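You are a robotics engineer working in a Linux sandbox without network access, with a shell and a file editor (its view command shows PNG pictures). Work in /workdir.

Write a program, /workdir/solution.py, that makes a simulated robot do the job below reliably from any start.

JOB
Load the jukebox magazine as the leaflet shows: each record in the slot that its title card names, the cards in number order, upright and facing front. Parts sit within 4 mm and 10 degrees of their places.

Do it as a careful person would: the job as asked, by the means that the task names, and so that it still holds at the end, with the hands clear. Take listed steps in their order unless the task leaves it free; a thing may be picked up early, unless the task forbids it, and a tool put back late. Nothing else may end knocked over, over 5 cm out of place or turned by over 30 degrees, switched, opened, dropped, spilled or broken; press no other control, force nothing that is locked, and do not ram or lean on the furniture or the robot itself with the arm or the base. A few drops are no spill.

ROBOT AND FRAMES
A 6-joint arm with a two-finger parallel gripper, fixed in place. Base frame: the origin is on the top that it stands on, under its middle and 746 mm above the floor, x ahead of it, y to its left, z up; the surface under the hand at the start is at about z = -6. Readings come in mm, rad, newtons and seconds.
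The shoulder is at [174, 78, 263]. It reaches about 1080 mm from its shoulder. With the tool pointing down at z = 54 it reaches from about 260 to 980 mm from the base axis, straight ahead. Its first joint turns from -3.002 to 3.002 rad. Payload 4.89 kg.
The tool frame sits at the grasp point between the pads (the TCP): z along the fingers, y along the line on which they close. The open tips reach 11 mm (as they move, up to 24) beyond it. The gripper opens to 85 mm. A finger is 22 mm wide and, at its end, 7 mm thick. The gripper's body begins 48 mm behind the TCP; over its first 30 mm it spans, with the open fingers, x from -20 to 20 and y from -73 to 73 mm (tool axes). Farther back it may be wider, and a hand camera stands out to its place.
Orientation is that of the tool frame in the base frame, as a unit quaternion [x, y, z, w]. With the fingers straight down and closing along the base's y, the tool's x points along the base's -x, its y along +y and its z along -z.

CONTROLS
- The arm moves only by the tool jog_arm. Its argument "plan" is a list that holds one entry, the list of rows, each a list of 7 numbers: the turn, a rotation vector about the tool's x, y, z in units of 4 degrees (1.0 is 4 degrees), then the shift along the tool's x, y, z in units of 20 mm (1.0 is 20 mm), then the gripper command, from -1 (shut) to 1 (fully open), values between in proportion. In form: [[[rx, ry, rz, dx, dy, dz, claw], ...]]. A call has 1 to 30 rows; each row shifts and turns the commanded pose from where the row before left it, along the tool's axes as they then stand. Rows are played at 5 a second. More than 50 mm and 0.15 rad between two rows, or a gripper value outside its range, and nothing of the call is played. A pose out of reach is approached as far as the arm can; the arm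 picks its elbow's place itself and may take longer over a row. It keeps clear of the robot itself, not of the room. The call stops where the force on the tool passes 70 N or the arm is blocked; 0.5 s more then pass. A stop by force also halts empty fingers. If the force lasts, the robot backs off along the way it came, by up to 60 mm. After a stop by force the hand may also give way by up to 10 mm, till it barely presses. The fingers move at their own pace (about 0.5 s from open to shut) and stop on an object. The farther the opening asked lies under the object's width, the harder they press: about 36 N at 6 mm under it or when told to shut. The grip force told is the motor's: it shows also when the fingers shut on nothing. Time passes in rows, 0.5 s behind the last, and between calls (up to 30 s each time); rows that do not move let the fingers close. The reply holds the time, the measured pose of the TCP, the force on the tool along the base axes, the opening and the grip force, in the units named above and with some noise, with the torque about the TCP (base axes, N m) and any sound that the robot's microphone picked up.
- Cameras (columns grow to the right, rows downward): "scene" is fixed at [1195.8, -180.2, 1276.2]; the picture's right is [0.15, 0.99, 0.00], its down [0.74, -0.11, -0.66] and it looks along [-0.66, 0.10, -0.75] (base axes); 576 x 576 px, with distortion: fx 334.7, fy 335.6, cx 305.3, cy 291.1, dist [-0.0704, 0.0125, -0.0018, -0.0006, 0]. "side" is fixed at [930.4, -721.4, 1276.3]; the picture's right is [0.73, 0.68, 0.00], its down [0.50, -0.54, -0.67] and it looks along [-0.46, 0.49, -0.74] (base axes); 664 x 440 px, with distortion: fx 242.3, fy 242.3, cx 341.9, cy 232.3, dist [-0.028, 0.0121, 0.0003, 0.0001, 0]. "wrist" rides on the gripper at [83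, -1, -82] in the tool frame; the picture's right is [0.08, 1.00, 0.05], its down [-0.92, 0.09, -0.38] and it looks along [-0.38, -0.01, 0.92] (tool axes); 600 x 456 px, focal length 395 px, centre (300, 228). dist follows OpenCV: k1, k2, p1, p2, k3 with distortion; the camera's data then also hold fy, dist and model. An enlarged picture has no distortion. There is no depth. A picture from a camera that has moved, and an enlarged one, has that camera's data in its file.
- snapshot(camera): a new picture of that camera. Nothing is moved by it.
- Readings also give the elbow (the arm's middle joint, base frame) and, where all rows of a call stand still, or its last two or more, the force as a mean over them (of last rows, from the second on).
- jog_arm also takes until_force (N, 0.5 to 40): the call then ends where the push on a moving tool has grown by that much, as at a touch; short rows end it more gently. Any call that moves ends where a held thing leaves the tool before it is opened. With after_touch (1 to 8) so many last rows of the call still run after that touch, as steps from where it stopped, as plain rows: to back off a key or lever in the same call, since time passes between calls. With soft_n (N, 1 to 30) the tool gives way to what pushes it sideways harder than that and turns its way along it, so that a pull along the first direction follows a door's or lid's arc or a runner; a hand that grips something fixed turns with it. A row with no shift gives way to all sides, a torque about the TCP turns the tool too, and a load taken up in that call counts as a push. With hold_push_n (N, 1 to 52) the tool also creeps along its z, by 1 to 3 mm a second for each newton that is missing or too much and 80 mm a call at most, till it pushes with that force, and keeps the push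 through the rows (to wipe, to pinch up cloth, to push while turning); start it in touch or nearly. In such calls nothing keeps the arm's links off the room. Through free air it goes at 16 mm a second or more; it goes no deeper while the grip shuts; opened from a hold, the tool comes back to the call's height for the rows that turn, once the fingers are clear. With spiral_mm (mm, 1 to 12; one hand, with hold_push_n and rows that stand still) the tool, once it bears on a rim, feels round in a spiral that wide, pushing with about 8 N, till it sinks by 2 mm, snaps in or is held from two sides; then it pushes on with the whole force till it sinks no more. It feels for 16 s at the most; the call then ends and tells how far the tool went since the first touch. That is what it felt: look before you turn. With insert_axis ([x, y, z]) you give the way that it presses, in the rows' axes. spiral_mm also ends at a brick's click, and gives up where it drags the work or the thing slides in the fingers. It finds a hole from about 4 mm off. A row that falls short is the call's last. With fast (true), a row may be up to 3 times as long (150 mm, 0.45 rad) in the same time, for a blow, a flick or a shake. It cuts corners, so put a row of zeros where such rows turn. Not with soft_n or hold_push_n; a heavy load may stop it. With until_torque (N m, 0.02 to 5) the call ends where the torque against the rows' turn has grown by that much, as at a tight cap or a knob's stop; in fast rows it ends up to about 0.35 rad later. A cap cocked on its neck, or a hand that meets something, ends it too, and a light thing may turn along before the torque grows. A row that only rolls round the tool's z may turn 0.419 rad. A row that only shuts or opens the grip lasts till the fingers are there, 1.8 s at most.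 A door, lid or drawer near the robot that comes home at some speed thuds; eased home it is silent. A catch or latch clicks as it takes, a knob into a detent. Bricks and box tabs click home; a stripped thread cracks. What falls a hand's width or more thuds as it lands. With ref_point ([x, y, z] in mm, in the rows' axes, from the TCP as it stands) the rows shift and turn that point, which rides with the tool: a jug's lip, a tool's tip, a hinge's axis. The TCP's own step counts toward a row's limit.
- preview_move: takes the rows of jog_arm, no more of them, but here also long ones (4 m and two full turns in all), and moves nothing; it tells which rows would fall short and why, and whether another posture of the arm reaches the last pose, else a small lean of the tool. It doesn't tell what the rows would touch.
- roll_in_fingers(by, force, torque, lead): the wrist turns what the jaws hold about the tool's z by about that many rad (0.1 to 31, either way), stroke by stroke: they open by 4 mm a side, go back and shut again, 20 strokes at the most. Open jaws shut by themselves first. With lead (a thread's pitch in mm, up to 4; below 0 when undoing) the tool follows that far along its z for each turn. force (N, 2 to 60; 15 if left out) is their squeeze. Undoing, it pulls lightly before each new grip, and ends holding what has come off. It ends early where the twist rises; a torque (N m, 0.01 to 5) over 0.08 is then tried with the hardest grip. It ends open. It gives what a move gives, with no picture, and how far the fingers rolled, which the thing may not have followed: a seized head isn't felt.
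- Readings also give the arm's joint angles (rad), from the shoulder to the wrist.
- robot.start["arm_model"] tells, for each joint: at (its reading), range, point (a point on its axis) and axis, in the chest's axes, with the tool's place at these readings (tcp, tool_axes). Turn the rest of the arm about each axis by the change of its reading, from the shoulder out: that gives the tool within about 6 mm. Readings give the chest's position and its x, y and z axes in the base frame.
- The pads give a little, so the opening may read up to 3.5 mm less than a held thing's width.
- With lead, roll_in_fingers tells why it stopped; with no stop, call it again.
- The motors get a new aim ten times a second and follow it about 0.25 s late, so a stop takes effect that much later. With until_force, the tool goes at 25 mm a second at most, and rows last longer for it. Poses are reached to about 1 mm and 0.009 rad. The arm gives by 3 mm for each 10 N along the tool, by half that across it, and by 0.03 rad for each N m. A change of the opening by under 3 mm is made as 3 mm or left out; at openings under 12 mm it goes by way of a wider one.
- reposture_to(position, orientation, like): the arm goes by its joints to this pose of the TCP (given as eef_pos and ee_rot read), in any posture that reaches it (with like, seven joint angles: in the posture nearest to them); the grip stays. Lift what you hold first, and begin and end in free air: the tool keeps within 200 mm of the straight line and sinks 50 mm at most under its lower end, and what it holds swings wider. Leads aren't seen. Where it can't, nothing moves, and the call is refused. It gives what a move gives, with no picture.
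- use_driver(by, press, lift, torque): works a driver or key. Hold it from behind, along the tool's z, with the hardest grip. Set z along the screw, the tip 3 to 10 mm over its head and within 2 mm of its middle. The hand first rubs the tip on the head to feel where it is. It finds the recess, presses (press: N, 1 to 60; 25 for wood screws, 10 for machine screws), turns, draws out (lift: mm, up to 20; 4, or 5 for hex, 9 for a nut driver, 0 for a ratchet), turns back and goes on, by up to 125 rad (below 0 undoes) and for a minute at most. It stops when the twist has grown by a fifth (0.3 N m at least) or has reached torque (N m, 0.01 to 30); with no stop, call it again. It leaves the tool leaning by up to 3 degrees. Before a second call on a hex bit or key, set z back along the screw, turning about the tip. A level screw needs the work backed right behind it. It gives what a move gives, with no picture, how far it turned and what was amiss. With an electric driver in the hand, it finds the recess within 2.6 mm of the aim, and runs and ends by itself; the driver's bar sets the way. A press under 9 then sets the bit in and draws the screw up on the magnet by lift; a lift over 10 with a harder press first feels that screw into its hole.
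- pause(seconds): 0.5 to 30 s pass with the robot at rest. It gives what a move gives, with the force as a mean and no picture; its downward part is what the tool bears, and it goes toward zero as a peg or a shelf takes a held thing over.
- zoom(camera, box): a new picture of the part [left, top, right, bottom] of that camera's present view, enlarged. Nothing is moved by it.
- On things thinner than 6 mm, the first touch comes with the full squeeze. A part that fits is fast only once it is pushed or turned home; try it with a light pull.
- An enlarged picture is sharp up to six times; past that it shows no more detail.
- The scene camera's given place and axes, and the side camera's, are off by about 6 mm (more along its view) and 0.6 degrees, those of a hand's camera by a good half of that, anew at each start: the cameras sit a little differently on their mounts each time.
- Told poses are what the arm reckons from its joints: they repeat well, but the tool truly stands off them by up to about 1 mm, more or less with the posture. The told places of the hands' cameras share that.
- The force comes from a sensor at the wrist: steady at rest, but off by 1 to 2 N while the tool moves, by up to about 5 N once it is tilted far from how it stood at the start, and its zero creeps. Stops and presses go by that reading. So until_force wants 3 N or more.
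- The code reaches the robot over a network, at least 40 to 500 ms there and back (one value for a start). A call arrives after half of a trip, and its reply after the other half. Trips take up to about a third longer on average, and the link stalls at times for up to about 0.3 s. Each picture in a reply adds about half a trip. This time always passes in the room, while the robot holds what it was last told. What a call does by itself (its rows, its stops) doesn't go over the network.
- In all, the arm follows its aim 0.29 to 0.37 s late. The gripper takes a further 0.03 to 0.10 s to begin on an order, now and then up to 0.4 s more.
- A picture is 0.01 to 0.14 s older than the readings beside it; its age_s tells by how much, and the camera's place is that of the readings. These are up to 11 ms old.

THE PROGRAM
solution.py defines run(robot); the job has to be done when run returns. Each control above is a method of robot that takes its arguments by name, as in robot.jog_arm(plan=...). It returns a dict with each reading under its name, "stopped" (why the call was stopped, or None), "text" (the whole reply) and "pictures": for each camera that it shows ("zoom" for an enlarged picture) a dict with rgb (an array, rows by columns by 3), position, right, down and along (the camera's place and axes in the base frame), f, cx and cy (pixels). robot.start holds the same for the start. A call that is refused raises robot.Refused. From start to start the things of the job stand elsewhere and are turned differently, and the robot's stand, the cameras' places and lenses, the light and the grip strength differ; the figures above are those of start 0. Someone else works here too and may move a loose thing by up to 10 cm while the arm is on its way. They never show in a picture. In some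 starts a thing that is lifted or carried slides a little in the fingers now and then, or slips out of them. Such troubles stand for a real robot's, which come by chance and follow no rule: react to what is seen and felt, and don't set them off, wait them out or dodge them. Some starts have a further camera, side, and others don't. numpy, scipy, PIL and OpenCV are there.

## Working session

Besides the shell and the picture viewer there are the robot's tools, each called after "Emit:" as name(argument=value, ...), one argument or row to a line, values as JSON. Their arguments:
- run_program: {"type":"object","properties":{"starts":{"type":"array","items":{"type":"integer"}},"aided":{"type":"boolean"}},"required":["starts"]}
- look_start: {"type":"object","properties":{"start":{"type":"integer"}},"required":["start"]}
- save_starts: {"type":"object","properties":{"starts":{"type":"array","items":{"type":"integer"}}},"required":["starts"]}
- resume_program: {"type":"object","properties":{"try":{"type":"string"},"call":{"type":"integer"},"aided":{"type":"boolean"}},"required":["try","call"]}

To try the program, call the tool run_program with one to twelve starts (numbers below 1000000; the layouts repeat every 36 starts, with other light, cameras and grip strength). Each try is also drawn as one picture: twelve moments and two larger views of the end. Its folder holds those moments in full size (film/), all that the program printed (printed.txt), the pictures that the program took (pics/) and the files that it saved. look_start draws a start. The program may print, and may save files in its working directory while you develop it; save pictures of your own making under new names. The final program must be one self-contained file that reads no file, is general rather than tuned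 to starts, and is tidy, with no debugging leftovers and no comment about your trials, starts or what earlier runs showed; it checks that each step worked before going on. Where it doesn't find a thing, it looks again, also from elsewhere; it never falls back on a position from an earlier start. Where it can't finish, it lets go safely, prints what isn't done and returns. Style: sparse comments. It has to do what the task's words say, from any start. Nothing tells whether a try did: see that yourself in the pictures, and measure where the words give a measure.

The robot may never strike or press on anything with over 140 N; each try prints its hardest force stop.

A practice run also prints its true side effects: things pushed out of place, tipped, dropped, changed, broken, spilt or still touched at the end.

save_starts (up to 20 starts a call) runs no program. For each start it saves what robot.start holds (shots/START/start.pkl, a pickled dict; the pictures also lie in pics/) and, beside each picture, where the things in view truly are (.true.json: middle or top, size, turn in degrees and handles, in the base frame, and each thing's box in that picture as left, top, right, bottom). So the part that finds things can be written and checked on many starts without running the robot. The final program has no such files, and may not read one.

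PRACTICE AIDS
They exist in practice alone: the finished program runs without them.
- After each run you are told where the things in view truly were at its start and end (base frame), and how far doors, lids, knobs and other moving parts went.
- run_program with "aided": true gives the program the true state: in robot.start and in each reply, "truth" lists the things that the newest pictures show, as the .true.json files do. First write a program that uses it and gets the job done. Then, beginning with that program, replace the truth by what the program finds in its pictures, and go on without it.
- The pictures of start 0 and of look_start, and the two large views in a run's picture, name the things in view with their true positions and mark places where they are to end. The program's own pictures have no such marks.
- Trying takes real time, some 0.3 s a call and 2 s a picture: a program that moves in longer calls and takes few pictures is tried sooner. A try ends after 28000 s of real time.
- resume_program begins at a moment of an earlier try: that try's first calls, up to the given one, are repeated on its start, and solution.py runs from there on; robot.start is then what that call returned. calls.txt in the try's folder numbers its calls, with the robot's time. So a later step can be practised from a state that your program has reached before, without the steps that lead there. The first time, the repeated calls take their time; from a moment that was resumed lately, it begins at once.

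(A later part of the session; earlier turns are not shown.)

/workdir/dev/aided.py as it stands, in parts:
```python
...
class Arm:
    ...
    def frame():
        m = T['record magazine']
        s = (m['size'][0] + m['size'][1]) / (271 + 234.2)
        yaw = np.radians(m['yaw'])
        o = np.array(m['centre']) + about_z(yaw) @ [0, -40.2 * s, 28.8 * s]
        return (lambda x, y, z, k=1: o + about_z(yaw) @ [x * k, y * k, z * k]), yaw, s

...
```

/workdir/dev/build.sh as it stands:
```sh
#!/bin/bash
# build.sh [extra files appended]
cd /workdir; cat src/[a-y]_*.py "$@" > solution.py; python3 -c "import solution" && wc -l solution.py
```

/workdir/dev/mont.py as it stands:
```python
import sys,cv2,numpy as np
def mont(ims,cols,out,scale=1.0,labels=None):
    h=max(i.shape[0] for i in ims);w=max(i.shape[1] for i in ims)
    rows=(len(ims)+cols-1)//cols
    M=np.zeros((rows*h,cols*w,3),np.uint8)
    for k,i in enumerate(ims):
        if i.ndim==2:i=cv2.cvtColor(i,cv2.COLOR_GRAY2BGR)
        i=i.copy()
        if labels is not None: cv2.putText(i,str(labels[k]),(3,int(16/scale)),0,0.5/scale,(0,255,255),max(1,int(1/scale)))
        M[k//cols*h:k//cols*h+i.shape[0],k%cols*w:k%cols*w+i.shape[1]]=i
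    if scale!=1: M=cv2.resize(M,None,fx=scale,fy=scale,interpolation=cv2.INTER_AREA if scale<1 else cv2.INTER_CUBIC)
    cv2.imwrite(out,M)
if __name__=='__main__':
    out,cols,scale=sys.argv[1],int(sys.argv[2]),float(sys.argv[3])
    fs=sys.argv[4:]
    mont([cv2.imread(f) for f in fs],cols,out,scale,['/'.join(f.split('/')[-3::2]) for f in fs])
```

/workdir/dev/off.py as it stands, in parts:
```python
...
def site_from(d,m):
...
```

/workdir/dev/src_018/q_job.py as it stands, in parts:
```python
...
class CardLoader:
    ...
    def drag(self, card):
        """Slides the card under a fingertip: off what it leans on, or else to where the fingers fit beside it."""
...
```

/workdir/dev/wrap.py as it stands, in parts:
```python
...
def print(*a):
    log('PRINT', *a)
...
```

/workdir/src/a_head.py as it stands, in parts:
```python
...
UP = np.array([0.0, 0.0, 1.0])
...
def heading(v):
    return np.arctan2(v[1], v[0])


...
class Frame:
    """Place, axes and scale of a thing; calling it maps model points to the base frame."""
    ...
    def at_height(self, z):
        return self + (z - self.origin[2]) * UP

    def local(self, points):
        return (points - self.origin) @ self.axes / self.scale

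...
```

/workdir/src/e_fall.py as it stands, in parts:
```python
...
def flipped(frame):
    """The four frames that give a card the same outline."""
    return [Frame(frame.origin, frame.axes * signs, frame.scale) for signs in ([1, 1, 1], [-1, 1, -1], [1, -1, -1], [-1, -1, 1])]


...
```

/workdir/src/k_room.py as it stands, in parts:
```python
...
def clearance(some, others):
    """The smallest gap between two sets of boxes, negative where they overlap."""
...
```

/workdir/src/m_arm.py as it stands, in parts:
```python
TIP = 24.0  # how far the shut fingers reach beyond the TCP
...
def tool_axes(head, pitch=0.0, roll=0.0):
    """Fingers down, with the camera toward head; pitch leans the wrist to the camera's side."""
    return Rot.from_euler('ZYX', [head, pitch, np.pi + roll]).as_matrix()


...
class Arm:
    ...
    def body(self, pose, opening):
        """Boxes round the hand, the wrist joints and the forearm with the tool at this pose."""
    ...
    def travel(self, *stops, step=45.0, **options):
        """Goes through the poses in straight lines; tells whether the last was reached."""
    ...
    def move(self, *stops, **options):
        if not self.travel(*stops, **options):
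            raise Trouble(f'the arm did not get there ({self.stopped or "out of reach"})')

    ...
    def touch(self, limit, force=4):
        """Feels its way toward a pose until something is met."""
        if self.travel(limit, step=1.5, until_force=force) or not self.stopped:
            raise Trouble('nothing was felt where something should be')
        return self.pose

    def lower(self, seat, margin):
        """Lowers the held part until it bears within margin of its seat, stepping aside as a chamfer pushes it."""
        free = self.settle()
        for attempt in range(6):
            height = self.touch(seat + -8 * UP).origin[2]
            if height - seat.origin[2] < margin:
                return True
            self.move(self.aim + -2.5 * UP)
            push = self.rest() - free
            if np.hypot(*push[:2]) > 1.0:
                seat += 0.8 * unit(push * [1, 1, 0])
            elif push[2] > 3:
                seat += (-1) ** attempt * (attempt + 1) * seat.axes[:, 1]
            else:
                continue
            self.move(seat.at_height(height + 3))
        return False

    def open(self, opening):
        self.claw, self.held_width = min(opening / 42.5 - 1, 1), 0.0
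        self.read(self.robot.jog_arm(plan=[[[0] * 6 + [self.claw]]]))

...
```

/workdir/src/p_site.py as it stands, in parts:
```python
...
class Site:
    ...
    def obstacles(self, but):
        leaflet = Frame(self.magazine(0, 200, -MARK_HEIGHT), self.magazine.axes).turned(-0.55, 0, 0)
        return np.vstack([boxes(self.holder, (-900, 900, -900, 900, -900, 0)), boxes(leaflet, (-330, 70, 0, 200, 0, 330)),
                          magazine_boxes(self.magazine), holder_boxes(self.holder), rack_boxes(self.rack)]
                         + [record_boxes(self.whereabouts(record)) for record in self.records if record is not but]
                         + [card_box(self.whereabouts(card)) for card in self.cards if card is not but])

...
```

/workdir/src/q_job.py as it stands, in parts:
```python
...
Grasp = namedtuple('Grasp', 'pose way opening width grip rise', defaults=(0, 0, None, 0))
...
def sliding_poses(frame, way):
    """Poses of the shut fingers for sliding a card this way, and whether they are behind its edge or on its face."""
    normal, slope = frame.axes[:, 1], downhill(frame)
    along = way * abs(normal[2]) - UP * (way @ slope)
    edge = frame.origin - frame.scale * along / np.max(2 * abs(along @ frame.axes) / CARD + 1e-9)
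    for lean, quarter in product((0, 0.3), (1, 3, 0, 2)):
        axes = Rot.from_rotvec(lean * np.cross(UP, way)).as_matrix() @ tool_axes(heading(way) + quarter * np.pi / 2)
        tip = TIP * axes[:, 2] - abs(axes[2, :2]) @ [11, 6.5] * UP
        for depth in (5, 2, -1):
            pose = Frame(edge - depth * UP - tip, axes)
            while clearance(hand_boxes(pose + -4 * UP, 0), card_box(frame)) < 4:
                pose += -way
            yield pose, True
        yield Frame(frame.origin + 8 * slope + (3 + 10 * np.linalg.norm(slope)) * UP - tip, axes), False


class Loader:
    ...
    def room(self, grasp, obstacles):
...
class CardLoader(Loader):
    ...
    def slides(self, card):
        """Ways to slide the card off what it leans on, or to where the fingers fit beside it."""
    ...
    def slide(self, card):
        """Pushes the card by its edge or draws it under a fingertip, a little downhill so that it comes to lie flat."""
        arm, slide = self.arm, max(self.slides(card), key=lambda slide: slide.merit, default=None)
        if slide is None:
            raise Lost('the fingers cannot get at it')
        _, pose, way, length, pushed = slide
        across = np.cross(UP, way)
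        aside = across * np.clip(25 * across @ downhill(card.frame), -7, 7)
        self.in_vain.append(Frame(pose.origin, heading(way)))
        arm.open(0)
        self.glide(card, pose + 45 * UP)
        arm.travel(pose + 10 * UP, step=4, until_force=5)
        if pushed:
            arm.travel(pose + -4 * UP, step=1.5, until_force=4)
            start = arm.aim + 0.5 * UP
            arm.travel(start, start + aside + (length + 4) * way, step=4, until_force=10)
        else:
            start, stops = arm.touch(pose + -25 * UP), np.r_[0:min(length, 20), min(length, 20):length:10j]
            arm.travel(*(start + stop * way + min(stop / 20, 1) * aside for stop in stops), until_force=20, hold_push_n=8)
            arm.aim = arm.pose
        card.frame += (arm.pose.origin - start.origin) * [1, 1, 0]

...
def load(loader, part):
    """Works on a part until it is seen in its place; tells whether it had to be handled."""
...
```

```bash
cd /workdir && dev/build.sh && dev/ls.sh runs/057_*; grep -h "took 3[0-9]\|took 4[0-9]" runs/057*/log.txt | cut -c1-110
```

```text
1606 solution.py
== 057_start10 1591.6 s ok max 2.2mm 6deg
   greC: (drop) "slip" @P(-183,-115,5|1,-10,-0 e0) LAY @P(-1,-190,2|-0,-10,-0 e1) STAND @P(-158,-73,49|-10,2,-0 e1) REGRIP
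   bluC: (drop) "slip" @(-71,-96,5|-0,10,2 e1) SLIDE @(-71,-102,5|0,10,-1 e1) SLIDE @(-113,-99,5|0,10,-1 e1) SLIDE !STOP load/load/fetch/slide/travel/_jog stopped in row 14: the force on the tool passed its @(-104,-102,2|0,10,-0 e1) SLIDE @(-281,-114,2|-0,10,0 e1) SLIDE @(-390,-120,2|0,10,-0 e1) STAND @P(-158,-73,50|-10,-2,0 e1) REGRIP
   oraC: (drop) "slip" @P(42,-23,15|-1,-10,2 e0) SLIDE @P(92,-26,8|0,-10,-0 e1) LAY @P(2,-190,2|0,-10,-0 e0) STAND @P(-157,-73,49|-10,2,0 e1) REGRIP
== 057_start21 1197.7 s ok max 1.7mm 6deg
   redC: (drop) "slip" @(-172,-287,1|0,10,-0 e1) STAND @P(-181,-94,50|-10,-2,0 e2) REGRIP
   yelC: (drop) "slip" @P(-111,-148,1|0,-10,0 e1) LAY @P(-1,-190,1|0,-10,-0 e1) STAND @P(-181,-94,49|-10,2,-0 e1) REGRIP
   oraC: (drop) "slip" @P(-90,-172,1|0,-10,-0 e1) LAY @P(0,-190,1|-0,-10,-0 e1) STAND @P(-179,-95,49|-10,2,-0 e1) REGRIP
== 057_start3012 1280.8 s NOT DONE ['purple ca'] max 25.6mm 33deg
   redC: (drop) "slip" @(-102,-232,2|-0,10,-0 e1) STAND @P(-197,-77,50|10,1,-0 e1) REGRIP
   yelC: "slip" @P(53,-54,27|-0,1,10 e1)
   greC: (drop) "slip" @P(-315,-126,2|0,-10,0 e0) LAY @P(0,-190,2|-0,-10,-0 e1) STAND @P(-196,-82,51|-10,0,0 e1) REGRIP
   bluC: (drop) "slip" @(-5,-277,2|-0,10,0 e0) STAND @P(-199,-87,50|10,-2,-0 e1) REGRIP
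   purC: "slip" @(-224,-61,18|0,8,6 e1) SLIDE "the fingers cannot get at it" "experiment ends"
== 057_start3019 2195.2 s ok max 2.0mm 6deg
   bluR: "slip" CHECK-blu @P(-535,23,101|0,0,10 e1)
   redC: (drop) "slip" @(-69,-34,16|-0,9,-4 e1) SLIDE @(-45,-27,6|-0,10,-0 e2) SLIDE @(-35,-26,7|-0,10,0 e1) SLIDE @(90,-26,7|0,10,0 e1) LAY @(-0,-189,1|-0,10,-0 e1) STAND @P(-179,-88,49|-10,-2,0 e1) REGRIP "slip" @P(5,-189,18|0,0,10 e2)
   yelC: (drop) "slip" @(-11,-282,1|-0,10,0 e1) STAND @P(-179,-88,49|10,-2,-0 e2) REGRIP "slip" @(-30,-202,1|0,10,0 e1) STAND @P(-179,-88,48|10,-2,0 e2) REGRIP
   greC: (drop) "slip" @(-178,-193,1|-0,10,0 e1) STAND @P(-178,-88,49|10,-2,-0 e1) REGRIP
   bluC: "slip" @P(-171,-100,17|4,-9,1 e2) LAY @P(-6,-191,1|0,-10,-0 e1) STAND @P(-179,-88,48|-10,2,-0 e1) REGRIP
== 057_start31 2304.9 s ok max 2.2mm 6deg
   redR: "slip" CHECK-red @P(-527,61,100|-0,-0,10 e1)
   bluR: "slip" CHECK-blu @P(-537,17,101|0,-0,10 e1)
   purR: "slip" CHECK-pur @P(-547,-19,101|-0,0,10 e1)
   redC: (drop) "slip" @P(-222,-124,2|0,-10,-0 e1) LAY @P(-1,-191,2|0,-10,-0 e1) STAND @(-195,-141,2|0,10,-0 e1) LAY @(-0,-190,2|-0,10,0 e1) STAND @P(-181,-90,48|10,-2,-0 e2) REGRIP
   yelC: (drop) "slip" @(-211,-224,2|0,10,0 e1) STAND @P(-180,-90,50|-10,-2,0 e1) REGRIP "slip" @(118,-242,2|0,10,-0 e1) STAND @P(-180,-90,50|10,-2,-0 e1) REGRIP
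   bluC: "slip" @(-333,-107,2|0,10,-0 e1) LAY @(-0,-191,2|0,10,-0 e1) STAND @P(-179,-83,50|10,-0,0 e1) REGRIP CHECK-blu @P(-365,-62,28|0,2,10 e1)
   purC: (drop) "slip" @P(-170,-186,2|0,-10,0 e1) LAY @P(-0,-190,2|0,-10,-0 e1) STAND @P(-179,-90,48|-10,2,0 e1) REGRIP
== 057_start4 1248.5 s ok max 1.9mm 6deg
   redC: (drop) "slip" @P(-52,54,27|0,0,10 e0) !MOVED record magazine [576.0, -135.0, 24.0] [574.0, -137.0, 24.0] high REGRIP "it had shifted in the fingers" "slip" @P(-385,-84,16|4,-9,-0 e0) LAY @P(-0,-189,2|0,-10,-0 e1) STAND @P(-189,-96,49|-10,2,-0 e1) REGRIP
   bluC: (drop) "slip" @(-73,-301,2|-0,10,-0 e1) STAND @P(-188,-96,50|10,-2,-0 e1) REGRIP
   oraC: (drop) "slip" @P(52,-0,27|-0,-0,10 e1)
 497.2   took 38.3 38.3 [22.2, 21.9] 38.4 [0.7 0.8 1.1] inhand [-8.8 -0.2 18.9] tilt 90
 560.6   took 38.3 38.3 [0.1, 20.8] 38.3 [0.4 0.2 1.2] inhand [-26.8  -0.2  21.4] tilt 90
1060.1   took 38.3 38.3 [0.1, 20.7] 38.3 [-0.6  1.1  1.1] inhand [-26.5  -0.5  21.5] tilt 90
1305.8   took 38.3 38.3 [0.1, 18.8] 38.4 [-0.1 -0.2 -0.4] inhand [-30.7   0.2  16.4] tilt 90
1368.7   took 38.3 38.3 [0.1, 20.6] 38.3 [-0.5  0.3  1.2] inhand [-26.5   0.2  21.4] tilt 90
 415.2   took 40.0 40.0 [0.0, 18.6] 40.1 [ 0.1 -0.1  2.5] inhand [-28.2   1.3  22.6] tilt 90
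 602.5   took 40.0 40.0 [0.0, 18.4] 40.1 [ 0.  -0.   3.1] inhand [-12.3   0.9  21.6] tilt 90
 669.0   took 40.3 40.3 [0.0, 20.1] 40.1 [-0.3  0.4  2.1] inhand [-29.1   0.6  22. ] tilt 90
 935.3   took 40.0 40.0 [0.0, 18.1] 40.1 [-0.3 -0.3  3. ] inhand [-16.4  -0.9  22. ] tilt 90
 997.4   took 40.3 40.3 [0.0, 17.9] 40.1 [-0.6 -0.1  2.8] inhand [-27.8   1.1  21.8] tilt 90
 435.5   took 37.9 37.9 [0.1, 19.0] 37.9 [-0.2 -0.   2.4] inhand [-25.8  -0.6  21.9] tilt 90
 741.4   took 37.9 37.9 [0.0, 19.3] 37.9 [ 1.4 -0.4  2. ] inhand [-11.1  -0.2  21.4] tilt 90
 814.7   took 37.9 37.9 [0.1, 18.7] 37.9 [0.7 0.7 2.5] inhand [-25.8   0.4  21.7] tilt 90
1030.2   took 37.9 37.9 [22.2, 22.1] 37.9 [0.6 0.7 2.2] inhand [-25.3   0.   21.9] tilt 90
 855.1   took 39.5 39.5 [0.1, 16.3] 39.4 [-0.1 -0.2  1.2] inhand [-32.3  -0.5  14.1] tilt 90
 921.9   took 39.5 39.5 [0.1, 16.5] 39.3 [-0.6 -0.2  2.4] inhand [-27.3  -0.3  20.6] tilt 90
1203.8   took 39.5 39.5 [0.0, 16.0] 39.3 [-1.   0.1  3. ] inhand [-27.7   0.8  20.4] tilt 90
1379.8   took 39.2 39.2 [0.1, 16.3] 39.3 [-0.7 -0.8  2.5] inhand [-28.1   0.1  20.3] tilt 90
1612.1   took 39.2 39.2 [0.2, 17.8] 39.3 [-0.5  0.4  2. ] inhand [-25.2  -0.8  20.4] tilt 90
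1822.3   took 39.2 39.2 [0.1, 16.6] 39.5 [-0.7  0.1  0.8] inhand [-14.6  -0.   14.4] tilt 89
1906.2   took 39.2 39.2 [0.0, 18.4] 39.3 [-0.5  0.2  2. ] inhand [-27.5  -0.9  20.3] tilt 90
 652.7   took 39.3 39.3 [0.0, 16.9] 39.3 [-0.2 -0.7  2.5] inhand [20.9 -0.1 35.5] tilt 90
 724.7   took 39.3 39.3 [0.0, 16.6] 39.3 [0.2 0.3 2.5] inhand [-28.4   0.9  20.3] tilt 90
 826.0   took 39.3 39.3 [0.0, 17.0] 39.3 [ 0.1 -0.9  2. ] inhand [-9.1  0.1 21.1] tilt 90
 900.3   took 39.6 39.6 [0.0, 18.5] 39.3 [ 0.3 -0.3  2.5] inhand [-26.9  -0.5  20.4] tilt 90
1111.3   took 39.6 39.6 [0.1, 17.0] 39.3 [ 0.8 -0.3  2.1] inhand [-25.3   0.7  20.3] tilt 90
1277.9   took 39.6 39.6 [0.0, 18.7] 39.3 [0.4 0.1 3. ] inhand [-27.6  -0.4  20.4] tilt 90
1567.9   took 39.3 39.3 [0.0, 16.7] 39.3 [ 0.1 -1.7  1.5] inhand [-9.8  0.4 20.5] tilt 90
1648.0   took 39.3 39.3 [0.1, 17.4] 39.3 [ 0.7 -0.3  1.9] inhand [-28.3   0.4  20.6] tilt 90
2042.8   took 39.3 39.3 [0.1, 17.0] 39.3 [ 1.1 -0.1  2.9] inhand [-16.9  -0.7  20.4] tilt 90
2114.4   took 39.3 39.3 [0.1, 16.8] 39.3 [ 0.8 -0.4  3.1] inhand [-27.3   0.5  20.5] tilt 90
 521.5   took 38.0 38.0 [0.3, 18.1] 38.1 [0.9 2.1 7.2] inhand [-1.1 -0.2 18.7] tilt 90
 589.5   took 38.0 38.0 [0.0, 18.1] 38.0 [-0.2 -0.7  2.8] inhand [-25.4  -0.9  20.4] tilt 90
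 920.6   took 38.0 38.0 [0.1, 18.1] 38.0 [ 1.2 -0.7  0.4] inhand [-26.6  -0.9  20.3] tilt 90
```

```bash
cd /workdir && wc -l solution.py && grep -B32 -A22 "its limit" runs/057_start10/log.txt | grep -v "refit\|chose None" | cut -c1-190; cat src/k_room.py
```

```text
1606 solution.py
 689.4   chose (0, 5) [ 0.2 -5.7 -0.1] 20 [13.3 -0.1 16. ]
 700.9   took 3.2 3.2 [86.3, 85.8] 3.0 [ 0.2  0.2 -0.8] inhand [-13.7   0.3  25.1] tilt 0
 705.5 WIDTH 0.0 3.2 72.8
 705.5 DROPPED 10 19
 705.5 PRINT blue card: it slipped out of the fingers
 727.6   inspect [ -52.  -117.4] 0.88
 754.2   inspect [-52. -35.] 1.00
 764.6 LOCATED blue card   H [-71.4 -95.5   4.9] up [-0.4  9.8  1.8] err [ 0.1 -0.8 -0.7] at [ 182.8 -102.5  -55. ] home[-123.  -149.9  -21.5] tilt 99 yaw 7
 768.6   SLIDE
 781.3    d  [-71.7 -96.6  19.8] [0.3, 0.0, -1.5] 
 784.3    d  [-71.6 -96.3   6.9] [0.3, 0.5, 0.0] stopped in row 12: the force on the tool changed by as much as was ask
 791.2    d H [ -71.8 -126.5    1.9] [1.6, 0.1, 3.8] 
 810.0   inspect [ -71.6 -125.7] 0.99
 820.1 LOCATED blue card   H [ -71.1 -101.5    4.7] up [ 0.1  9.9 -1. ] err [-0.8 -0.6  0.2] at [ 182.5 -109.4  -56. ] home[-122.9 -156.9  -22.5] tilt 98 yaw 4
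 824.1   SLIDE
 838.3    d  [ -10.7 -101.2   12.5] [0.4, 0.5, -1.1] 
 841.3    d  [ -10.5 -101.3    0.2] [0.5, 0.2, -0.4] stopped in row 10: the force on the tool changed by as much as was ask
 845.1    d  [ -64.7 -103.9    0.2] [0.4, 1.0, -0.8] 
 862.1   inspect [-125.3 -104.1] 0.93
 872.5 LOCATED blue card   H [-113.   -99.     4.8] up [ 0.1 10.  -1. ] err [-0.1 -0.8  0.3] at [ 141.1 -103.3  -56. ] home[-164.6 -153.6  -22.6] tilt 98 yaw 2
 876.6   SLIDE
 889.2    d  [-112.3 -106.3   19.6] [1.9, 1.1, -1.3] 
 892.5    d  [-112.5 -106.5    5.7] [2.4, 1.0, 0.1] stopped in row 13: the force on the tool changed by as much as was ask
 896.0    d H [-113.1 -117.4    3.4] [1.6, 2.2, 1.9] stopped in row 14: the force on the tool passed its limit at 184 N (th
 896.0 STOP load/load/fetch/slide/travel/_jog stopped in row 14: the force on the tool passed its limit at 184 N (the readings are from after the stop); the commanded pose is now the measure
 915.0   inspect [-113.6 -109.8] 1.00
 925.2 LOCATED blue card   H [-104.1 -101.6    1.5] up [ 0. 10. -0.] err [-0.4 -1.  -0.1] at [ 149.8 -106.7  -59. ] home[-155.6 -156.4  -25.5] tilt 90 yaw -0
 929.2   SLIDE
 942.2    d  [-51.2 -97.6  13.6] [-0.8, 1.2, -0.6] 
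 945.0    d  [-51.4 -97.5   0.1] [-0.3, 1.2, 0.3] 
 951.8    d  [-165.4 -105.6    2.9] [-1.6, 2.2, 3.2] 
 956.7    d  [-244.7 -111.2    3. ] [-1.0, 2.5, 2.6] 
 973.3   inspect [-297.4 -115. ] 1.00
 983.7 LOCATED blue card   H [-281.1 -113.9    1.5] up [-0. 10.  0.] err [-0.2 -0.7 -0.1] at [ -27.7 -106.1  -59. ] home[-332.8 -168.1  -25.7] tilt 90 yaw -0
 987.7   SLIDE
 999.4    d  [-227.5 -109.9   12.9] [-0.6, 1.2, -0.5] 
1002.2    d  [-227.9 -110.3    0.2] [-1.3, 0.9, -0.2] 
1009.1    d  [-338.3 -118.2    0.1] [-1.1, 4.2, 3.5] 
1010.5    d  [-349.7 -119.4    0.1] [-0.9, 3.9, 3.0] 
1028.8   inspect [-402.3 -123.1] 1.00


def boxes(frame, *extents):
    """Boxes given as (x0, x1, y0, y1, z0, z1) in a frame; each becomes its centre and three half edges."""
    extents = np.reshape(extents, (-1, 3, 2))
    halves = frame.scale * np.ptp(extents, axis=2)[..., None] / 2 * frame.axes.T
    return np.concatenate([frame(extents.mean(2)).reshape(-1, 1, 3), halves], 1)


def clearance(some, others):
    """The smallest gap between two sets of boxes, negative where they overlap."""
    a, b = np.broadcast_arrays(some[:, None], others)
    edges = np.concatenate([a[..., 1:, :], b[..., 1:, :]], 2)
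    across = np.cross(a[..., 1:, None, :], b[..., None, 1:, :]).reshape(a.shape[:2] + (9, 3))
    axes = unit(np.concatenate([edges, across], 2) + 1e-9).swapaxes(2, 3)
    return (abs((a - b)[..., :1, :] @ axes)[:, :, 0] - abs(edges @ axes).sum(2)).max(2).min()


def tip_reach(opening):
    """How far the fingertips reach beyond the TCP."""
    return np.sqrt(57 ** 2 - (opening / 2 - 5) ** 2) - 33


def hand_boxes(pose, opening):
    y, z = opening / 2, tip_reach(opening)
    finger = np.array([(-11, 11, y, y + 6.5, z - 7, z), (-11, 11, y, y + 13.5, z - 38, z - 7),
                       (-13.5, 13.5, y, y + 32, z - 52, z - 38), (-13.5, 13.5, y, 52 + y / 2, -48, z - 52),
                       (-13.5, 13.5, 0, 64 + y / 5, -78, -48)])
    body = [(-20, 20, -38, 38, -190, -48), (-58, 40, -32, 32, -190, -82),
            (40, 106, -16, 16, -118, -76), (-60, 60, -60, 60, -300, -190)]
    return boxes(pose, *finger, *finger * [1, 1, -1, -1, 1, 1], *body)


def record_boxes(frame):
    turns = Rot.from_rotvec(grid(0, np.arange(4) * np.pi / 4, 0)).as_matrix()
    return np.vstack([boxes(Frame(frame.origin, frame.axes @ turn, frame.scale), (-87, 87, -1, 1, -36, 36)) for turn in turns])


def card_box(frame, shrink=0.0):
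    return boxes(frame, np.outer(np.maximum(CARD / 2 - shrink, 0.1), [-1, 1]))


def magazine_boxes(frame):
    return boxes(frame, (-136, 136, -77, 158, -60, -54), (-134, 134, -72, -66, -54, -44), (-134, 134, -66, -60, -54, -39),
                 (-134, 134, -32, -26, -54, -20), (-134, 134, -26, -20, -54, -15), (-128, 128, -13, 3, -54, -12),
                 (-128, 128, -7, 4, -12, 2), (-131, 131, 15, 156, -54, 4))


# The holder's frame lies on the table amid its slots, which are listed from the front.
HOLDER_SLOTS = [(x, y) for y in (-55, 0, 55) for x in (52, -52)]


def holder_boxes(frame):
    walls = [(x - 45, x + 45, y + front, y + front + 6.5, 6, top)
             for x, y in HOLDER_SLOTS for front, top in ((-6.5, 15), (0, 20))]
    return boxes(frame, (-108, 108, -79, 79, 0, 6), *walls)


def rack_boxes(frame):
    slots = [(y / 4 - 66, y / 4 + 66, y - 7, y + 7, 6, 45) for y in range(-100, 101, 40)]
    return boxes(frame, (-100, 100, -124, 124, 0, 6), *slots)
```

```bash
cd /workdir && awk '$2>886 && $2<900' runs/057_start10/calls.txt; python3 - <<'E'
import json
m=json.load(open('runs/057_start10/meta.json'))[-1]; print(m['holder'], m['table'])
E
grep -h " d H" runs/0[2-5]*/log.txt | wc -l; grep -h -B1 " d H" runs/0[2-5]*/log.txt | cut -c8-130 | grep -v '^$' | head -70
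```

```text
470 886.6 s jog_arm
471 889.2 s jog_arm
472 892.5 s jog_arm
473 896.0 s jog_arm
474 898.4 s jog_arm
[383.1067897671456, -213.98881538659975, -0.6000000000000014, 1.5522988886037417, 1.0091331969897004] -0.6000000000000014
5
   d  [-78.2 -26.6  16.2] [0.0, 0.1, 0.9] stopped in row 10: the force on the tool changed by as much as was ask
   d H [ 28.9 -32.1   9.4] [-0.2, 0.3, 4.2] stopped in row 27: the force on the tool changed by as much as was ask
   d  [-192.  -127.3    2.8] [0.6, -0.5, 1.7] stopped in row 12: the force on the tool changed by as much as was ask
   d H [-193.  -156.2    2.3] [-0.6, -2.6, 9.2] 
   d  [-71.6 -96.3   6.9] [0.3, 0.5, 0.0] stopped in row 12: the force on the tool changed by as much as was ask
   d H [ -71.8 -126.5    1.9] [1.6, 0.1, 3.8] 
   d  [-112.5 -106.5    5.7] [2.4, 1.0, 0.1] stopped in row 13: the force on the tool changed by as much as was ask
   d H [-113.1 -117.4    3.4] [1.6, 2.2, 1.9] stopped in row 14: the force on the tool passed its limit at 184 N (th
   d  [-46.  -26.5   9.4] [0.0, 0.0, 1.1] stopped in row 10: the force on the tool changed by as much as was ask
   d H [-38.3 -26.4   9.4] [-0.6, 0.4, 1.2] stopped in row 12: the force on the tool changed by as much as was ask
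```

```bash
cd /workdir && cat > dev/expJ.py <<'E'

def run(robot):
    if 'arm_model' not in robot.start:
        robot.start['arm_model'] = {'point': [[60, 0, 0]]}
    arm = Arm(robot); arm.claw = -1.0
    np.set_printoptions(suppress=True, precision=1)
    H = Frame([383.107, -213.989, -0.6], 1.5523, 1.00913)
    read = arm.read
    def spy(r):
        read(r); print(H.local(arm.pose.origin - [0, 0, TIP]), arm.force, (arm.stopped or '')[15:75])
    arm.read = spy
    start, way, length = arm.pose, -H.axes[:, 1], 30
    if MODE == 'hold':
        stops = np.r_[0:min(length, 20), min(length, 20):length:10j]
        arm.travel(*(start + stop * way for stop in stops), until_force=20, hold_push_n=PUSH)
    else:
        for stop in range(5, length + 1, 5):
            here = arm.touch(arm.aim + -25 * UP)
            there = (start + stop * way).at_height(here.origin[2])
            if not arm.travel(here + -PUSH * UP, there + -PUSH * UP, there, step=1.5, until_force=25):
                break
    arm.aim = arm.pose
    arm.move(arm.aim + 60 * UP)
MODE, PUSH = 'hold', 8
E
dev/build.sh dev/expJ.py
```

```text
1630 solution.py
```

Emit:
resume_program(
  try="057_start10",
  call=472,
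)

```text
start 10: the program ran to its end; ended at 896 s after 2 calls; force stops 1, the hardest at 74 N; side effects: none; picture: runs/058_start10/film.png
truly, at the start (base frame, mm): red record middle [351.0, -768.0, 102.0], turned -91.0 degrees; red title card middle [327.0, -264.0, 27.0], turned 89.0 degrees; yellow record middle [432.0, -790.0, 102.0], turned 89.0 degrees; yellow title card middle [440.0, -162.0, 27.0], turned 89.0 degrees; green record middle [232.0, -735.0, 102.0], turned 89.0 degrees; green title card middle [382.0, -266.0, 27.0], turned 89.0 degrees; blue record middle [311.0, -757.0, 102.0], turned -91.0 degrees; blue title card middle [329.0, -160.0, 27.0], turned 89.0 degrees; orange record middle [272.0, -746.0, 102.0], turned 89.0 degrees; orange title card middle [384.0, -161.0, 27.0], turned 89.0 degrees; purple record middle [391.0, -779.0, 102.0], turned 89.0 degrees; purple title card middle [437.0, -267.0, 27.0], turned 89.0 degrees; magazine leaflet middle [68.0, -466.0, 139.0], turned 80.0 degrees; record magazine middle [345.0, -479.0, 32.0], turned 93.0 degrees
truly, at the end (base frame, mm): red record middle [304.0, -591.0, 102.0], turned -177.0 degrees; red title card middle [414.0, -565.0, 53.0], turned 93.0 degrees; yellow record middle [302.0, -544.0, 102.0], turned 3.0 degrees; yellow title card middle [412.0, -477.0, 53.0], turned 93.0 degrees; green record middle [301.0, -519.0, 101.0], turned 3.0 degrees; green title card middle [406.0, -388.0, 53.0], turned 93.0 degrees; blue record middle [298.0, -470.0, 102.0], turned -177.0 degrees; blue title card middle [481.0, -324.0, 1.0], turned 87.0 degrees; orange record middle [296.0, -422.0, 101.0], turned 3.0 degrees; orange title card middle [384.0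, -161.0, 27.0], turned 89.0 degrees; purple record middle [293.0, -374.0, 102.0], turned 3.0 degrees; purple title card middle [437.0, -267.0, 27.0], turned 89.0 degrees; record magazine middle [344.0, -479.0, 32.0], turned 93.0 degrees; magazine leaflet middle [68.0, -466.0, 139.0], turned 80.0 degrees
[-113.  -109.6    3.9] [4.1 1.6 2. ] 7: the force on the tool passed its limit at 74 N (the readi
[-113.6 -109.5   63.2] [ 1.7  1.3 -1.9]
```

```bash
cd /workdir && sed -i "s/^MODE, PUSH = .*/MODE, PUSH = 'stroke', 2/" dev/expJ.py && dev/build.sh dev/expJ.py
```

```text
1630 solution.py
```

Emit:
resume_program(
  try="057_start10",
  call=472,
)

```text
start 10: the program ran to its end; ended at 916 s after 13 calls; force stops 0; side effects: none; picture: runs/059_start10/film.png
truly, at the start (base frame, mm): red record middle [351.0, -768.0, 102.0], turned -91.0 degrees; red title card middle [327.0, -264.0, 27.0], turned 89.0 degrees; yellow record middle [432.0, -790.0, 102.0], turned 89.0 degrees; yellow title card middle [440.0, -162.0, 27.0], turned 89.0 degrees; green record middle [232.0, -735.0, 102.0], turned 89.0 degrees; green title card middle [382.0, -266.0, 27.0], turned 89.0 degrees; blue record middle [311.0, -757.0, 102.0], turned -91.0 degrees; blue title card middle [329.0, -160.0, 27.0], turned 89.0 degrees; orange record middle [272.0, -746.0, 102.0], turned 89.0 degrees; orange title card middle [384.0, -161.0, 27.0], turned 89.0 degrees; purple record middle [391.0, -779.0, 102.0], turned 89.0 degrees; purple title card middle [437.0, -267.0, 27.0], turned 89.0 degrees; magazine leaflet middle [68.0, -466.0, 139.0], turned 80.0 degrees; record magazine middle [345.0, -479.0, 32.0], turned 93.0 degrees
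truly, at the end (base frame, mm): red record middle [304.0, -591.0, 102.0], turned -177.0 degrees; red title card middle [414.0, -565.0, 53.0], turned 93.0 degrees; yellow record middle [302.0, -544.0, 102.0], turned 3.0 degrees; yellow title card middle [412.0, -477.0, 53.0], turned 93.0 degrees; green record middle [301.0, -519.0, 101.0], turned 3.0 degrees; green title card middle [406.0, -388.0, 53.0], turned 93.0 degrees; blue record middle [298.0, -470.0, 102.0], turned -177.0 degrees; blue title card middle [511.0, -330.0, 1.0], turned 91.0 degrees; orange record middle [296.0, -422.0, 101.0], turned 3.0 degrees; orange title card middle [384.0, -161.0, 27.0], turned 89.0 degrees; purple record middle [293.0, -374.0, 102.0], turned 3.0 degrees; purple title card middle [437.0, -267.0, 27.0], turned 89.0 degrees; record magazine middle [344.0, -479.0, 32.0], turned 93.0 degrees
[-112.5 -106.6    5.6] [ 2.2  0.6 -0.1] 3: the force on the tool changed by as much as was asked; th
[-112.4 -110.9    5.2] [ 1.6  1.  -2. ] 
[-112.5 -110.9    3.1] [ 1.6  1.2 -0.6] 5: the force on the tool changed by as much as was asked; th
[-112.3 -116.6    3.3] [ 1.6  1.1 -0.5] 
[-112.4 -116.6    3.2] [1.5 1.2 0.1] 3: the force on the tool changed by as much as was asked; th
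[-112.3 -122.3    3. ] [ 1.7  1.4 -0.5] 
[-112.4 -122.3    3. ] [1.3 0.9 0. ] 3: the force on the tool changed by as much as was asked; th
[-112.4 -125.8    3.2] [ 1.5  1.8 -0.1] 
[-112.5 -125.8    3.2] [ 1.3  1.5 -0.1] 3: the force on the tool changed by as much as was asked; th
[-112.4 -131.6    3.2] [ 2.1  1.5 -0.5] 
[-112.4 -131.6    3.2] [ 1.9  1.3 -0.5] 3: the force on the tool changed by as much as was asked; th
[-112.6 -136.1    3.2] [ 2.   1.2 -1.6] 
[-112.4 -135.8   62.7] [ 2.5  1.3 -1.6]
```

```bash
cd /workdir && dev/build.sh
```

```text
1606 solution.py
```

```bash
cd /workdir && sed -i "s/^MODE, PUSH = .*/MODE, PUSH = 'stroke', 3.5/" dev/expJ.py && dev/build.sh dev/expJ.py
```

```text
1630 solution.py
```

Emit:
resume_program(
  try="057_start10",
  call=472,
)

```text
start 10: the program ran to its end; ended at 919 s after 13 calls; force stops 0; side effects: none; picture: runs/060_start10/film.png
truly, at the start (base frame, mm): red record middle [351.0, -768.0, 102.0], turned -91.0 degrees; red title card middle [327.0, -264.0, 27.0], turned 89.0 degrees; yellow record middle [432.0, -790.0, 102.0], turned 89.0 degrees; yellow title card middle [440.0, -162.0, 27.0], turned 89.0 degrees; green record middle [232.0, -735.0, 102.0], turned 89.0 degrees; green title card middle [382.0, -266.0, 27.0], turned 89.0 degrees; blue record middle [311.0, -757.0, 102.0], turned -91.0 degrees; blue title card middle [329.0, -160.0, 27.0], turned 89.0 degrees; orange record middle [272.0, -746.0, 102.0], turned 89.0 degrees; orange title card middle [384.0, -161.0, 27.0], turned 89.0 degrees; purple record middle [391.0, -779.0, 102.0], turned 89.0 degrees; purple title card middle [437.0, -267.0, 27.0], turned 89.0 degrees; magazine leaflet middle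 [68.0, -466.0, 139.0], turned 80.0 degrees; record magazine middle [345.0, -479.0, 32.0], turned 93.0 degrees
truly, at the end (base frame, mm): red record middle [304.0, -591.0, 102.0], turned -177.0 degrees; red title card middle [414.0, -565.0, 53.0], turned 93.0 degrees; yellow record middle [302.0, -544.0, 102.0], turned 3.0 degrees; yellow title card middle [412.0, -477.0, 53.0], turned 93.0 degrees; green record middle [301.0, -519.0, 101.0], turned 3.0 degrees; green title card middle [406.0, -388.0, 53.0], turned 93.0 degrees; blue record middle [298.0, -470.0, 102.0], turned -177.0 degrees; blue title card middle [512.0, -330.0, 1.0], turned 91.0 degrees; orange record middle [296.0, -422.0, 101.0], turned 3.0 degrees; orange title card middle [384.0, -161.0, 27.0], turned 89.0 degrees; purple record middle [293.0, -374.0, 102.0], turned 3.0 degrees; purple title card middle [437.0, -267.0, 27.0], turned 89.0 degrees; record magazine middle [344.0, -479.0, 32.0], turned 93.0 degrees
[-112.5 -106.6    5.6] [ 2.2  0.6 -0.1] 3: the force on the tool changed by as much as was asked; th
[-112.4 -111.6    5.2] [ 1.4  1.2 -2. ] 
[-112.5 -111.5    3.1] [ 1.8  1.  -0.1] 5: the force on the tool changed by as much as was asked; th
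[-112.2 -115.9    3.4] [ 1.7  1.2 -1.4] 
[-112.3 -116.1    3.2] [ 1.7  1.1 -0.3] 3: the force on the tool changed by as much as was asked; th
[-112.6 -121.6    3. ] [ 1.6  1.6 -0.2] 
[-112.6 -121.6    3. ] [ 1.6  1.7 -0.1] 3: the force on the tool changed by as much as was asked; th
[-112.6 -126.3    3.1] [0.7 0.7 0.5] 
[-112.5 -126.4    3.2] [1.4 1.  0.5] 4: the force on the tool changed by as much as was asked; th
[-112.5 -131.3    3.2] [2.2 1.7 0.1] 
[-112.6 -131.3    3.2] [ 1.8  1.2 -0.1] 3: the force on the tool changed by as much as was asked; th
[-112.3 -136.8    3.2] [ 1.8  1.2 -1.5] 
[-112.3 -136.4   62.4] [ 2.1  1.2 -2. ]
```

```bash
cd /workdir && dev/build.sh; grep -A40 "LOAD purple card" runs/057_start3012/log.txt | grep -v "refit\|FINAL" | cut -c1-190; ls runs/057_start3012/pics | grep png | tail -10 | tr '\n' ' '; python3 dev/mont.py dev/m1.png 4 0.6 $(ls runs/057_start3012/pics/*.png | sort -t/ -k4 -n | tail -8)
```

```text
1606 solution.py
1214.8 LOAD purple card
1220.2   chose (0, 2) [-0.1  5.6 -0.1] 20 [-13.3   0.1  16. ]
1232.0   took 3.1 3.1 [88.4, 88.6] 3.0 [1.2 0.2 0.1] inhand [14.4 -0.3 26.4] tilt 0
1239.5 WIDTH 0.0 3.1 67.0
1239.5 STOP load/load/insert/insert/move/travel/_jog stopped in row 5: the held thing left the tool; the commanded pose is now the measured one
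1239.5 PRINT purple card: it slipped out of the fingers
1260.6   inspect [-221.   -78.4] 0.98
1270.8 LOCATED purple card   H [-224.2  -61.    18.2] up [0.  8.1 5.8] err [-0.2  0.5  1. ] at [ 71.5 -49.6 -42.3] home[-172.5   -5.8   -9.7] tilt 57 yaw 0
1275.0   chose None None None None
1275.0   chose None None None None
1275.0   SLIDE
1275.0 PRINT purple card: the fingers cannot get at it
1275.0 PRINT The job is not finished: experiment ends
1275.0 PRINT Not done: the purple card is not in its place
681_zoom.png 688_zoom.png 692_zoom.png 714_zoom.png 722_zoom.png 729_zoom.png 738_zoom.png 741_zoom.png 744_zoom.png 747_zoom.png 
```

View /workdir/dev/m1.png

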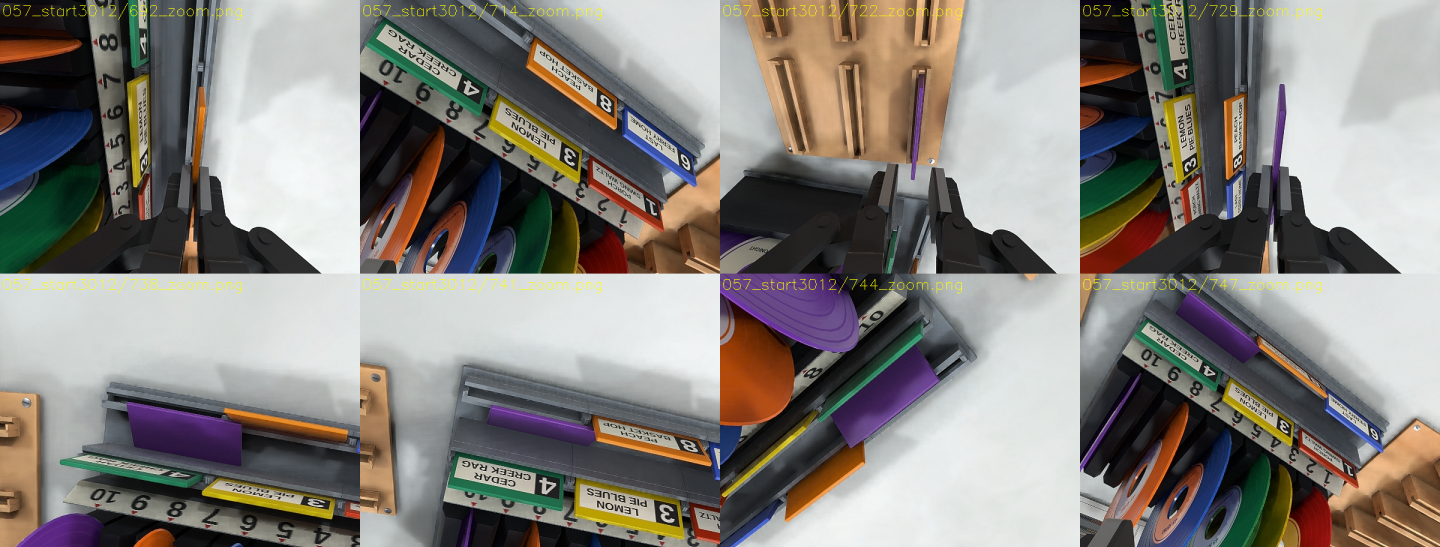

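```bash
cd /workdir && python3 - <<'E'
p='src/q_job.py'; s=open(p).read()
old="""            start, stops = arm.touch(pose + -25 * UP), np.r_[0:min(length, 20), min(length, 20):length:10j]
            arm.travel(*(start + stop * way + min(stop / 20, 1) * aside for stop in stops), until_force=20, hold_push_n=8)
            arm.aim = arm.pose
"""
new="""            start = arm.aim
            arm.drag([start + stop * way + min(stop / 20, 1) * aside for stop in range(5, length + 1, 5)])
"""
assert s.count(old)==1; open(p,'w').write(s.replace(old,new))
p='src/m_arm.py'; s=open(p).read()
old="""    def lower(self, seat, margin):
"""
new='''    def drag(self, stops):
        """Draws what lies under the fingertips along in light strokes, feeling for it anew each time, as it may sink."""
        for stop in stops:
            here = self.touch(self.aim + -35 * UP)
            there = stop.at_height(here.origin[2])
            if not self.travel(here + -2 * UP, there + -2 * UP, there, step=1.5, until_force=20):
                break

    def lower(self, seat, margin):
'''
assert s.count(old)==1; open(p,'w').write(s.replace(old,new))
E
dev/build.sh; cat dev/off.py; sed -n '/^class Site/,/def look/p' src/p_site.py
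```

```text
1613 solution.py
exec(open('/workdir/dev/S.py').read())
import json,re,time
def site_from(d,m):
    j=Site.__new__(Site); a=j.arm=Arm.__new__(Arm); j.eyes=None
    a.pivot=np.array([60,0,263.]); a.pose=a.aim=mtool(m); a.claw=0;a.width=37;a.held_width=0; a.reaches=lambda *s:True
    j.magazine=mmag(m); h=m['holder']; j.holder=Frame(h[:3],h[3],h[4]); j.table=m['table']; j.records=[];j.cards=[]
    nums=dict(re.findall(r'found (\w+ \w+) (\d+)',open(d+'/log.txt').read()))
    for n,p in m['parts'].items():
        q=Part(n,Frame(p[3],np.array(p[4]),h[4]),np.array(p[0])); q.frame=Frame(p[1],np.array(p[2]),h[4]); q.number=int(nums[n])
        (j.cards if 'card' in n else j.records).append(q)
    for c,r,p in zip(j.cards,j.records,POCKETS): c.place=Frame(p,0.); r.place=Frame(MARKS[c.number-1]+[0,85.8,41],-np.pi/2)
    j.rack=Frame(np.mean([r.home.origin for r in j.records],0),j.holder.axes,h[4]).at_height(j.table)
    return j
import pickle
AM=pickle.load(open(sorted(glob.glob('/workdir/shots/*/start.pkl'))[0],'rb'))['arm_model']
_i=[0,1,3,4,5,6]; _at=np.array(AM['at'])[_i]; _pt=np.array(AM['point'])[_i]+[0,0,263]; _ax=np.array(AM['axis'])[_i]; _rg=np.array(AM['range'])[_i]
def fk(q):
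    p=np.array(AM['tcp'])+[0,0,263]; R=np.array(AM['tool_axes']).T
    Ts=Rot.from_rotvec(_ax*(q-_at)[:,None]).as_matrix()
    for k in range(5,-1,-1): p=_pt[k]+Ts[k]@(p-_pt[k]); R=Ts[k]@R
    return p,R
def ik(arm,pose):
    c=arm.coordinates(pose); e=arm.easy_head(pose)
    q0=np.clip([wrap(e-np.pi),0.5,1.2,1.7,1.57,-(c[3]-e)],_rg[:,0]+.01,_rg[:,1]-.01)
    def f(q): p,R=fk(q); return np.r_[p-pose.origin,200*(R-pose.axes).ravel()]
    r=least_squares(f,q0,bounds=_rg.T,max_nfev=40); return r.x,np.linalg.norm(r.fun)
def site_true(T):
    j=Site.__new__(Site); a=j.arm=Arm.__new__(Arm); j.eyes=None; a.pivot=np.array([60,0,263.]); a.claw=0;a.width=37;a.held_width=0
    a.reaches=lambda *s:all(ik(a,p)[1]<1 for p in s)
    j.magazine=true_mag(T); s=j.magazine.scale; j.table=j.magazine.origin[2]-60*s; j.records=[];j.cards=[]
    yaw=np.radians(T['red title card']['yaw'])
    for n,k,p in zip('red yellow green blue orange purple'.split(),(1,3,4,6,8,10),POCKETS):
        c=Part(n+' card',Frame(T[n+' title card']['centre'],yaw,s),None); r=Part(n+' record',Frame(T[n+' record']['centre'],yaw,s),None)
        c.place=Frame(p,0.); r.place=Frame(MARKS[k-1]+[0,85.8,41],-np.pi/2); r.frame=j.seat(r); j.cards.append(c); j.records.append(r); c.number=r.number=k
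    j.holder,j.rack=[Frame(np.mean([r.home.origin for r in P],0),yaw,s).at_height(j.table) for P in (j.cards,j.records)]
    return j
class Site:
    """Finds the things on the table and keeps track of where they are."""

    def __init__(self, robot):
        self.arm = Arm(robot)
        self.eyes = Eyes(robot, self.arm)
        self.magazine = self.table = self.figures = self.holder = self.rack = None
        self.records, self.cards = [], []

    def look(self, frame, eye, target, head, span=None):
```

```bash
cd /workdir && export OMP_NUM_THREADS=1 && python3 - <<'E'
p='src/q_job.py'; s=open(p).read()
old="""    for lean, quarter in product((0, 0.3), (1, 3, 0, 2)):
        axes = Rot.from_rotvec(lean * np.cross(UP, way)).as_matrix() @ tool_axes(heading(way) + quarter * np.pi / 2)
"""
new="""    for lean, quarter in product((0 * way, 0.3 * np.cross(UP, way), 0.17 * way, -0.17 * way), (1, 3, 0, 2)):
        axes = Rot.from_rotvec(lean).as_matrix() @ tool_axes(heading(way) + quarter * np.pi / 2)
"""
assert s.count(old)==1; open(p,'w').write(s.replace(old,new))
E
dev/build.sh; cat > dev/t31.py <<'E'
exec(open('/workdir/dev/off.py').read())
np.set_printoptions(suppress=True,precision=2)
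d='runs/057_start3012'; m=json.load(open(d+'/meta.json'))[-1]; j=site_from(d,m)
for p in j.records+j.cards[:5]: p.done=True
c=j.cards[5]; L=CardLoader(j); M=j.magazine; ob=j.obstacles(c)
print(M.local(c.frame.origin), M.axes.T@c.frame.axes, 'holder',M.local(j.holder.origin))
t=time.time(); S=sorted(L.slides(c),key=lambda s:-s.merit); print(len(S),time.time()-t)
for s in S[:8]: print('%.2f'%s.merit,M.local(s.pose(0,0,TIP)),s.way@M.axes,s.length,s.pushed,s.pose.axes[:,0]@M.axes,s.pose.axes[:,2]@M.axes)
f=min(flipped(c.frame), key=lambda flip: flip.axes[2, 1])
for pose,pushed in sliding_poses(f,M.axes[:,0]):
    if not pushed:
        B=j.arm.body(pose,0); C=np.array([[clearance(b[None],o[None]) for o in ob] for b in B]); i,k=np.unravel_index(C.argmin(),C.shape)
        print(M.local(pose(0,0,TIP)),pose.axes[:,0]@M.axes,pose.axes[:,2]@M.axes,'%.1f'%L.room(Grasp(pose,-UP),ob),'%.1f'%C.min(),i,M.local(ob[k][0]))
E
python3 dev/t31.py
```

```text
1613 solution.py
[ 72.01 -48.98 -41.77] [[ 1.    0.   -0.01]
 [-0.    0.58 -0.81]
 [ 0.    0.81  0.58]] holder [289.09  33.89 -60.  ]
23 7.028063058853149
-6.22 [ 72.02 -44.31 -31.05] [1. 0. 0.] 80 False [-0.   -0.99 -0.17] [-0.    0.17 -0.99]
-14.89 [ 72.02 -44.31 -31.05] [-1.  0.  0.] 190 False [-0.   -0.99 -0.17] [-0.    0.17 -0.99]
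-14.94 [ 72.02 -44.31 -31.05] [-1.  0.  0.] 180 False [-0.   -0.99 -0.17] [-0.    0.17 -0.99]
-14.99 [ 72.02 -44.31 -31.05] [-1.  0.  0.] 170 False [-0.   -0.99 -0.17] [-0.    0.17 -0.99]
-15.04 [ 72.02 -44.31 -31.05] [-1.  0.  0.] 160 False [-0.   -0.99 -0.17] [-0.    0.17 -0.99]
-15.09 [ 72.02 -44.31 -31.05] [-1.  0.  0.] 150 False [-0.   -0.99 -0.17] [-0.    0.17 -0.99]
-15.14 [ 72.02 -44.31 -31.05] [-1.  0.  0.] 140 False [-0.   -0.99 -0.17] [-0.    0.17 -0.99]
-15.19 [ 72.02 -44.31 -31.05] [-1.  0.  0.] 130 False [-0.   -0.99 -0.17] [-0.    0.17 -0.99]
[ 72.02 -44.31 -32.92] [ 0.  1. -0.] [ 0.  0. -1.] -5.0 -5.0 12 [60.  85.8 41. ]
[ 72.02 -44.31 -32.92] [-0. -1. -0.] [-0.  0. -1.] -13.3 -13.3 11 [60.  85.8 41. ]
[ 72.02 -44.31 -32.92] [ 1. -0.  0.] [-0. -0. -1.] -6.0 -6.0 7 [ 88.  -26.   -7.6]
[ 72.02 -44.31 -32.92] [-1.  0.  0.] [ 0.  0. -1.] -6.0 -6.0 2 [ 88.  -26.   -7.6]
[ 72.02 -44.31 -30.99] [-0.  1. -0.] [-0.3  -0.   -0.96] -22.3 -22.3 12 [108.   85.8  41. ]
[ 72.02 -44.31 -30.99] [-0. -1.  0.] [-0.3  -0.   -0.96] -14.9 -14.9 11 [108.   85.8  41. ]
[ 72.02 -44.31 -29.66] [ 0.96 -0.   -0.3 ] [-0.3  -0.   -0.96] -8.5 -8.5 7 [ 88.  -26.   -7.6]
[ 72.02 -44.31 -29.66] [-0.96  0.    0.3 ] [-0.3   0.   -0.96] -8.5 -8.5 2 [ 88.  -26.   -7.6]
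[ 72.02 -44.31 -31.05] [0.   0.99 0.17] [ 0.    0.17 -0.99] -5.0 -5.0 12 [60.  85.8 41. ]
[ 72.02 -44.31 -31.05] [-0.   -0.99 -0.17] [-0.    0.17 -0.99] 1.5 1.5 5 [  0. -29. -37.]
[ 72.02 -44.31 -31.81] [ 1. -0. -0.] [ 0.    0.17 -0.99] -2.5 -2.5 9 [60.  85.8 41. ]
[ 72.02 -44.31 -31.81] [-1.  0.  0.] [-0.    0.17 -0.99] -2.5 -2.5 4 [60.  85.8 41. ]
[ 72.02 -44.31 -31.05] [ 0.    0.99 -0.17] [ 0.   -0.17 -0.99] -15.8 -15.8 11 [60.  85.8 41. ]
[ 72.02 -44.31 -31.05] [-0.   -0.99  0.17] [-0.   -0.17 -0.99] -21.0 -21.0 11 [60.  85.8 41. ]
[ 72.02 -44.31 -31.81] [ 1. -0.  0.] [ 0.   -0.17 -0.99] -9.0 -9.0 10 [60.  85.8 41. ]
[ 72.02 -44.31 -31.81] [-1.  0. -0.] [-0.   -0.17 -0.99] -9.0 -9.0 10 [60.  85.8 41. ]
```

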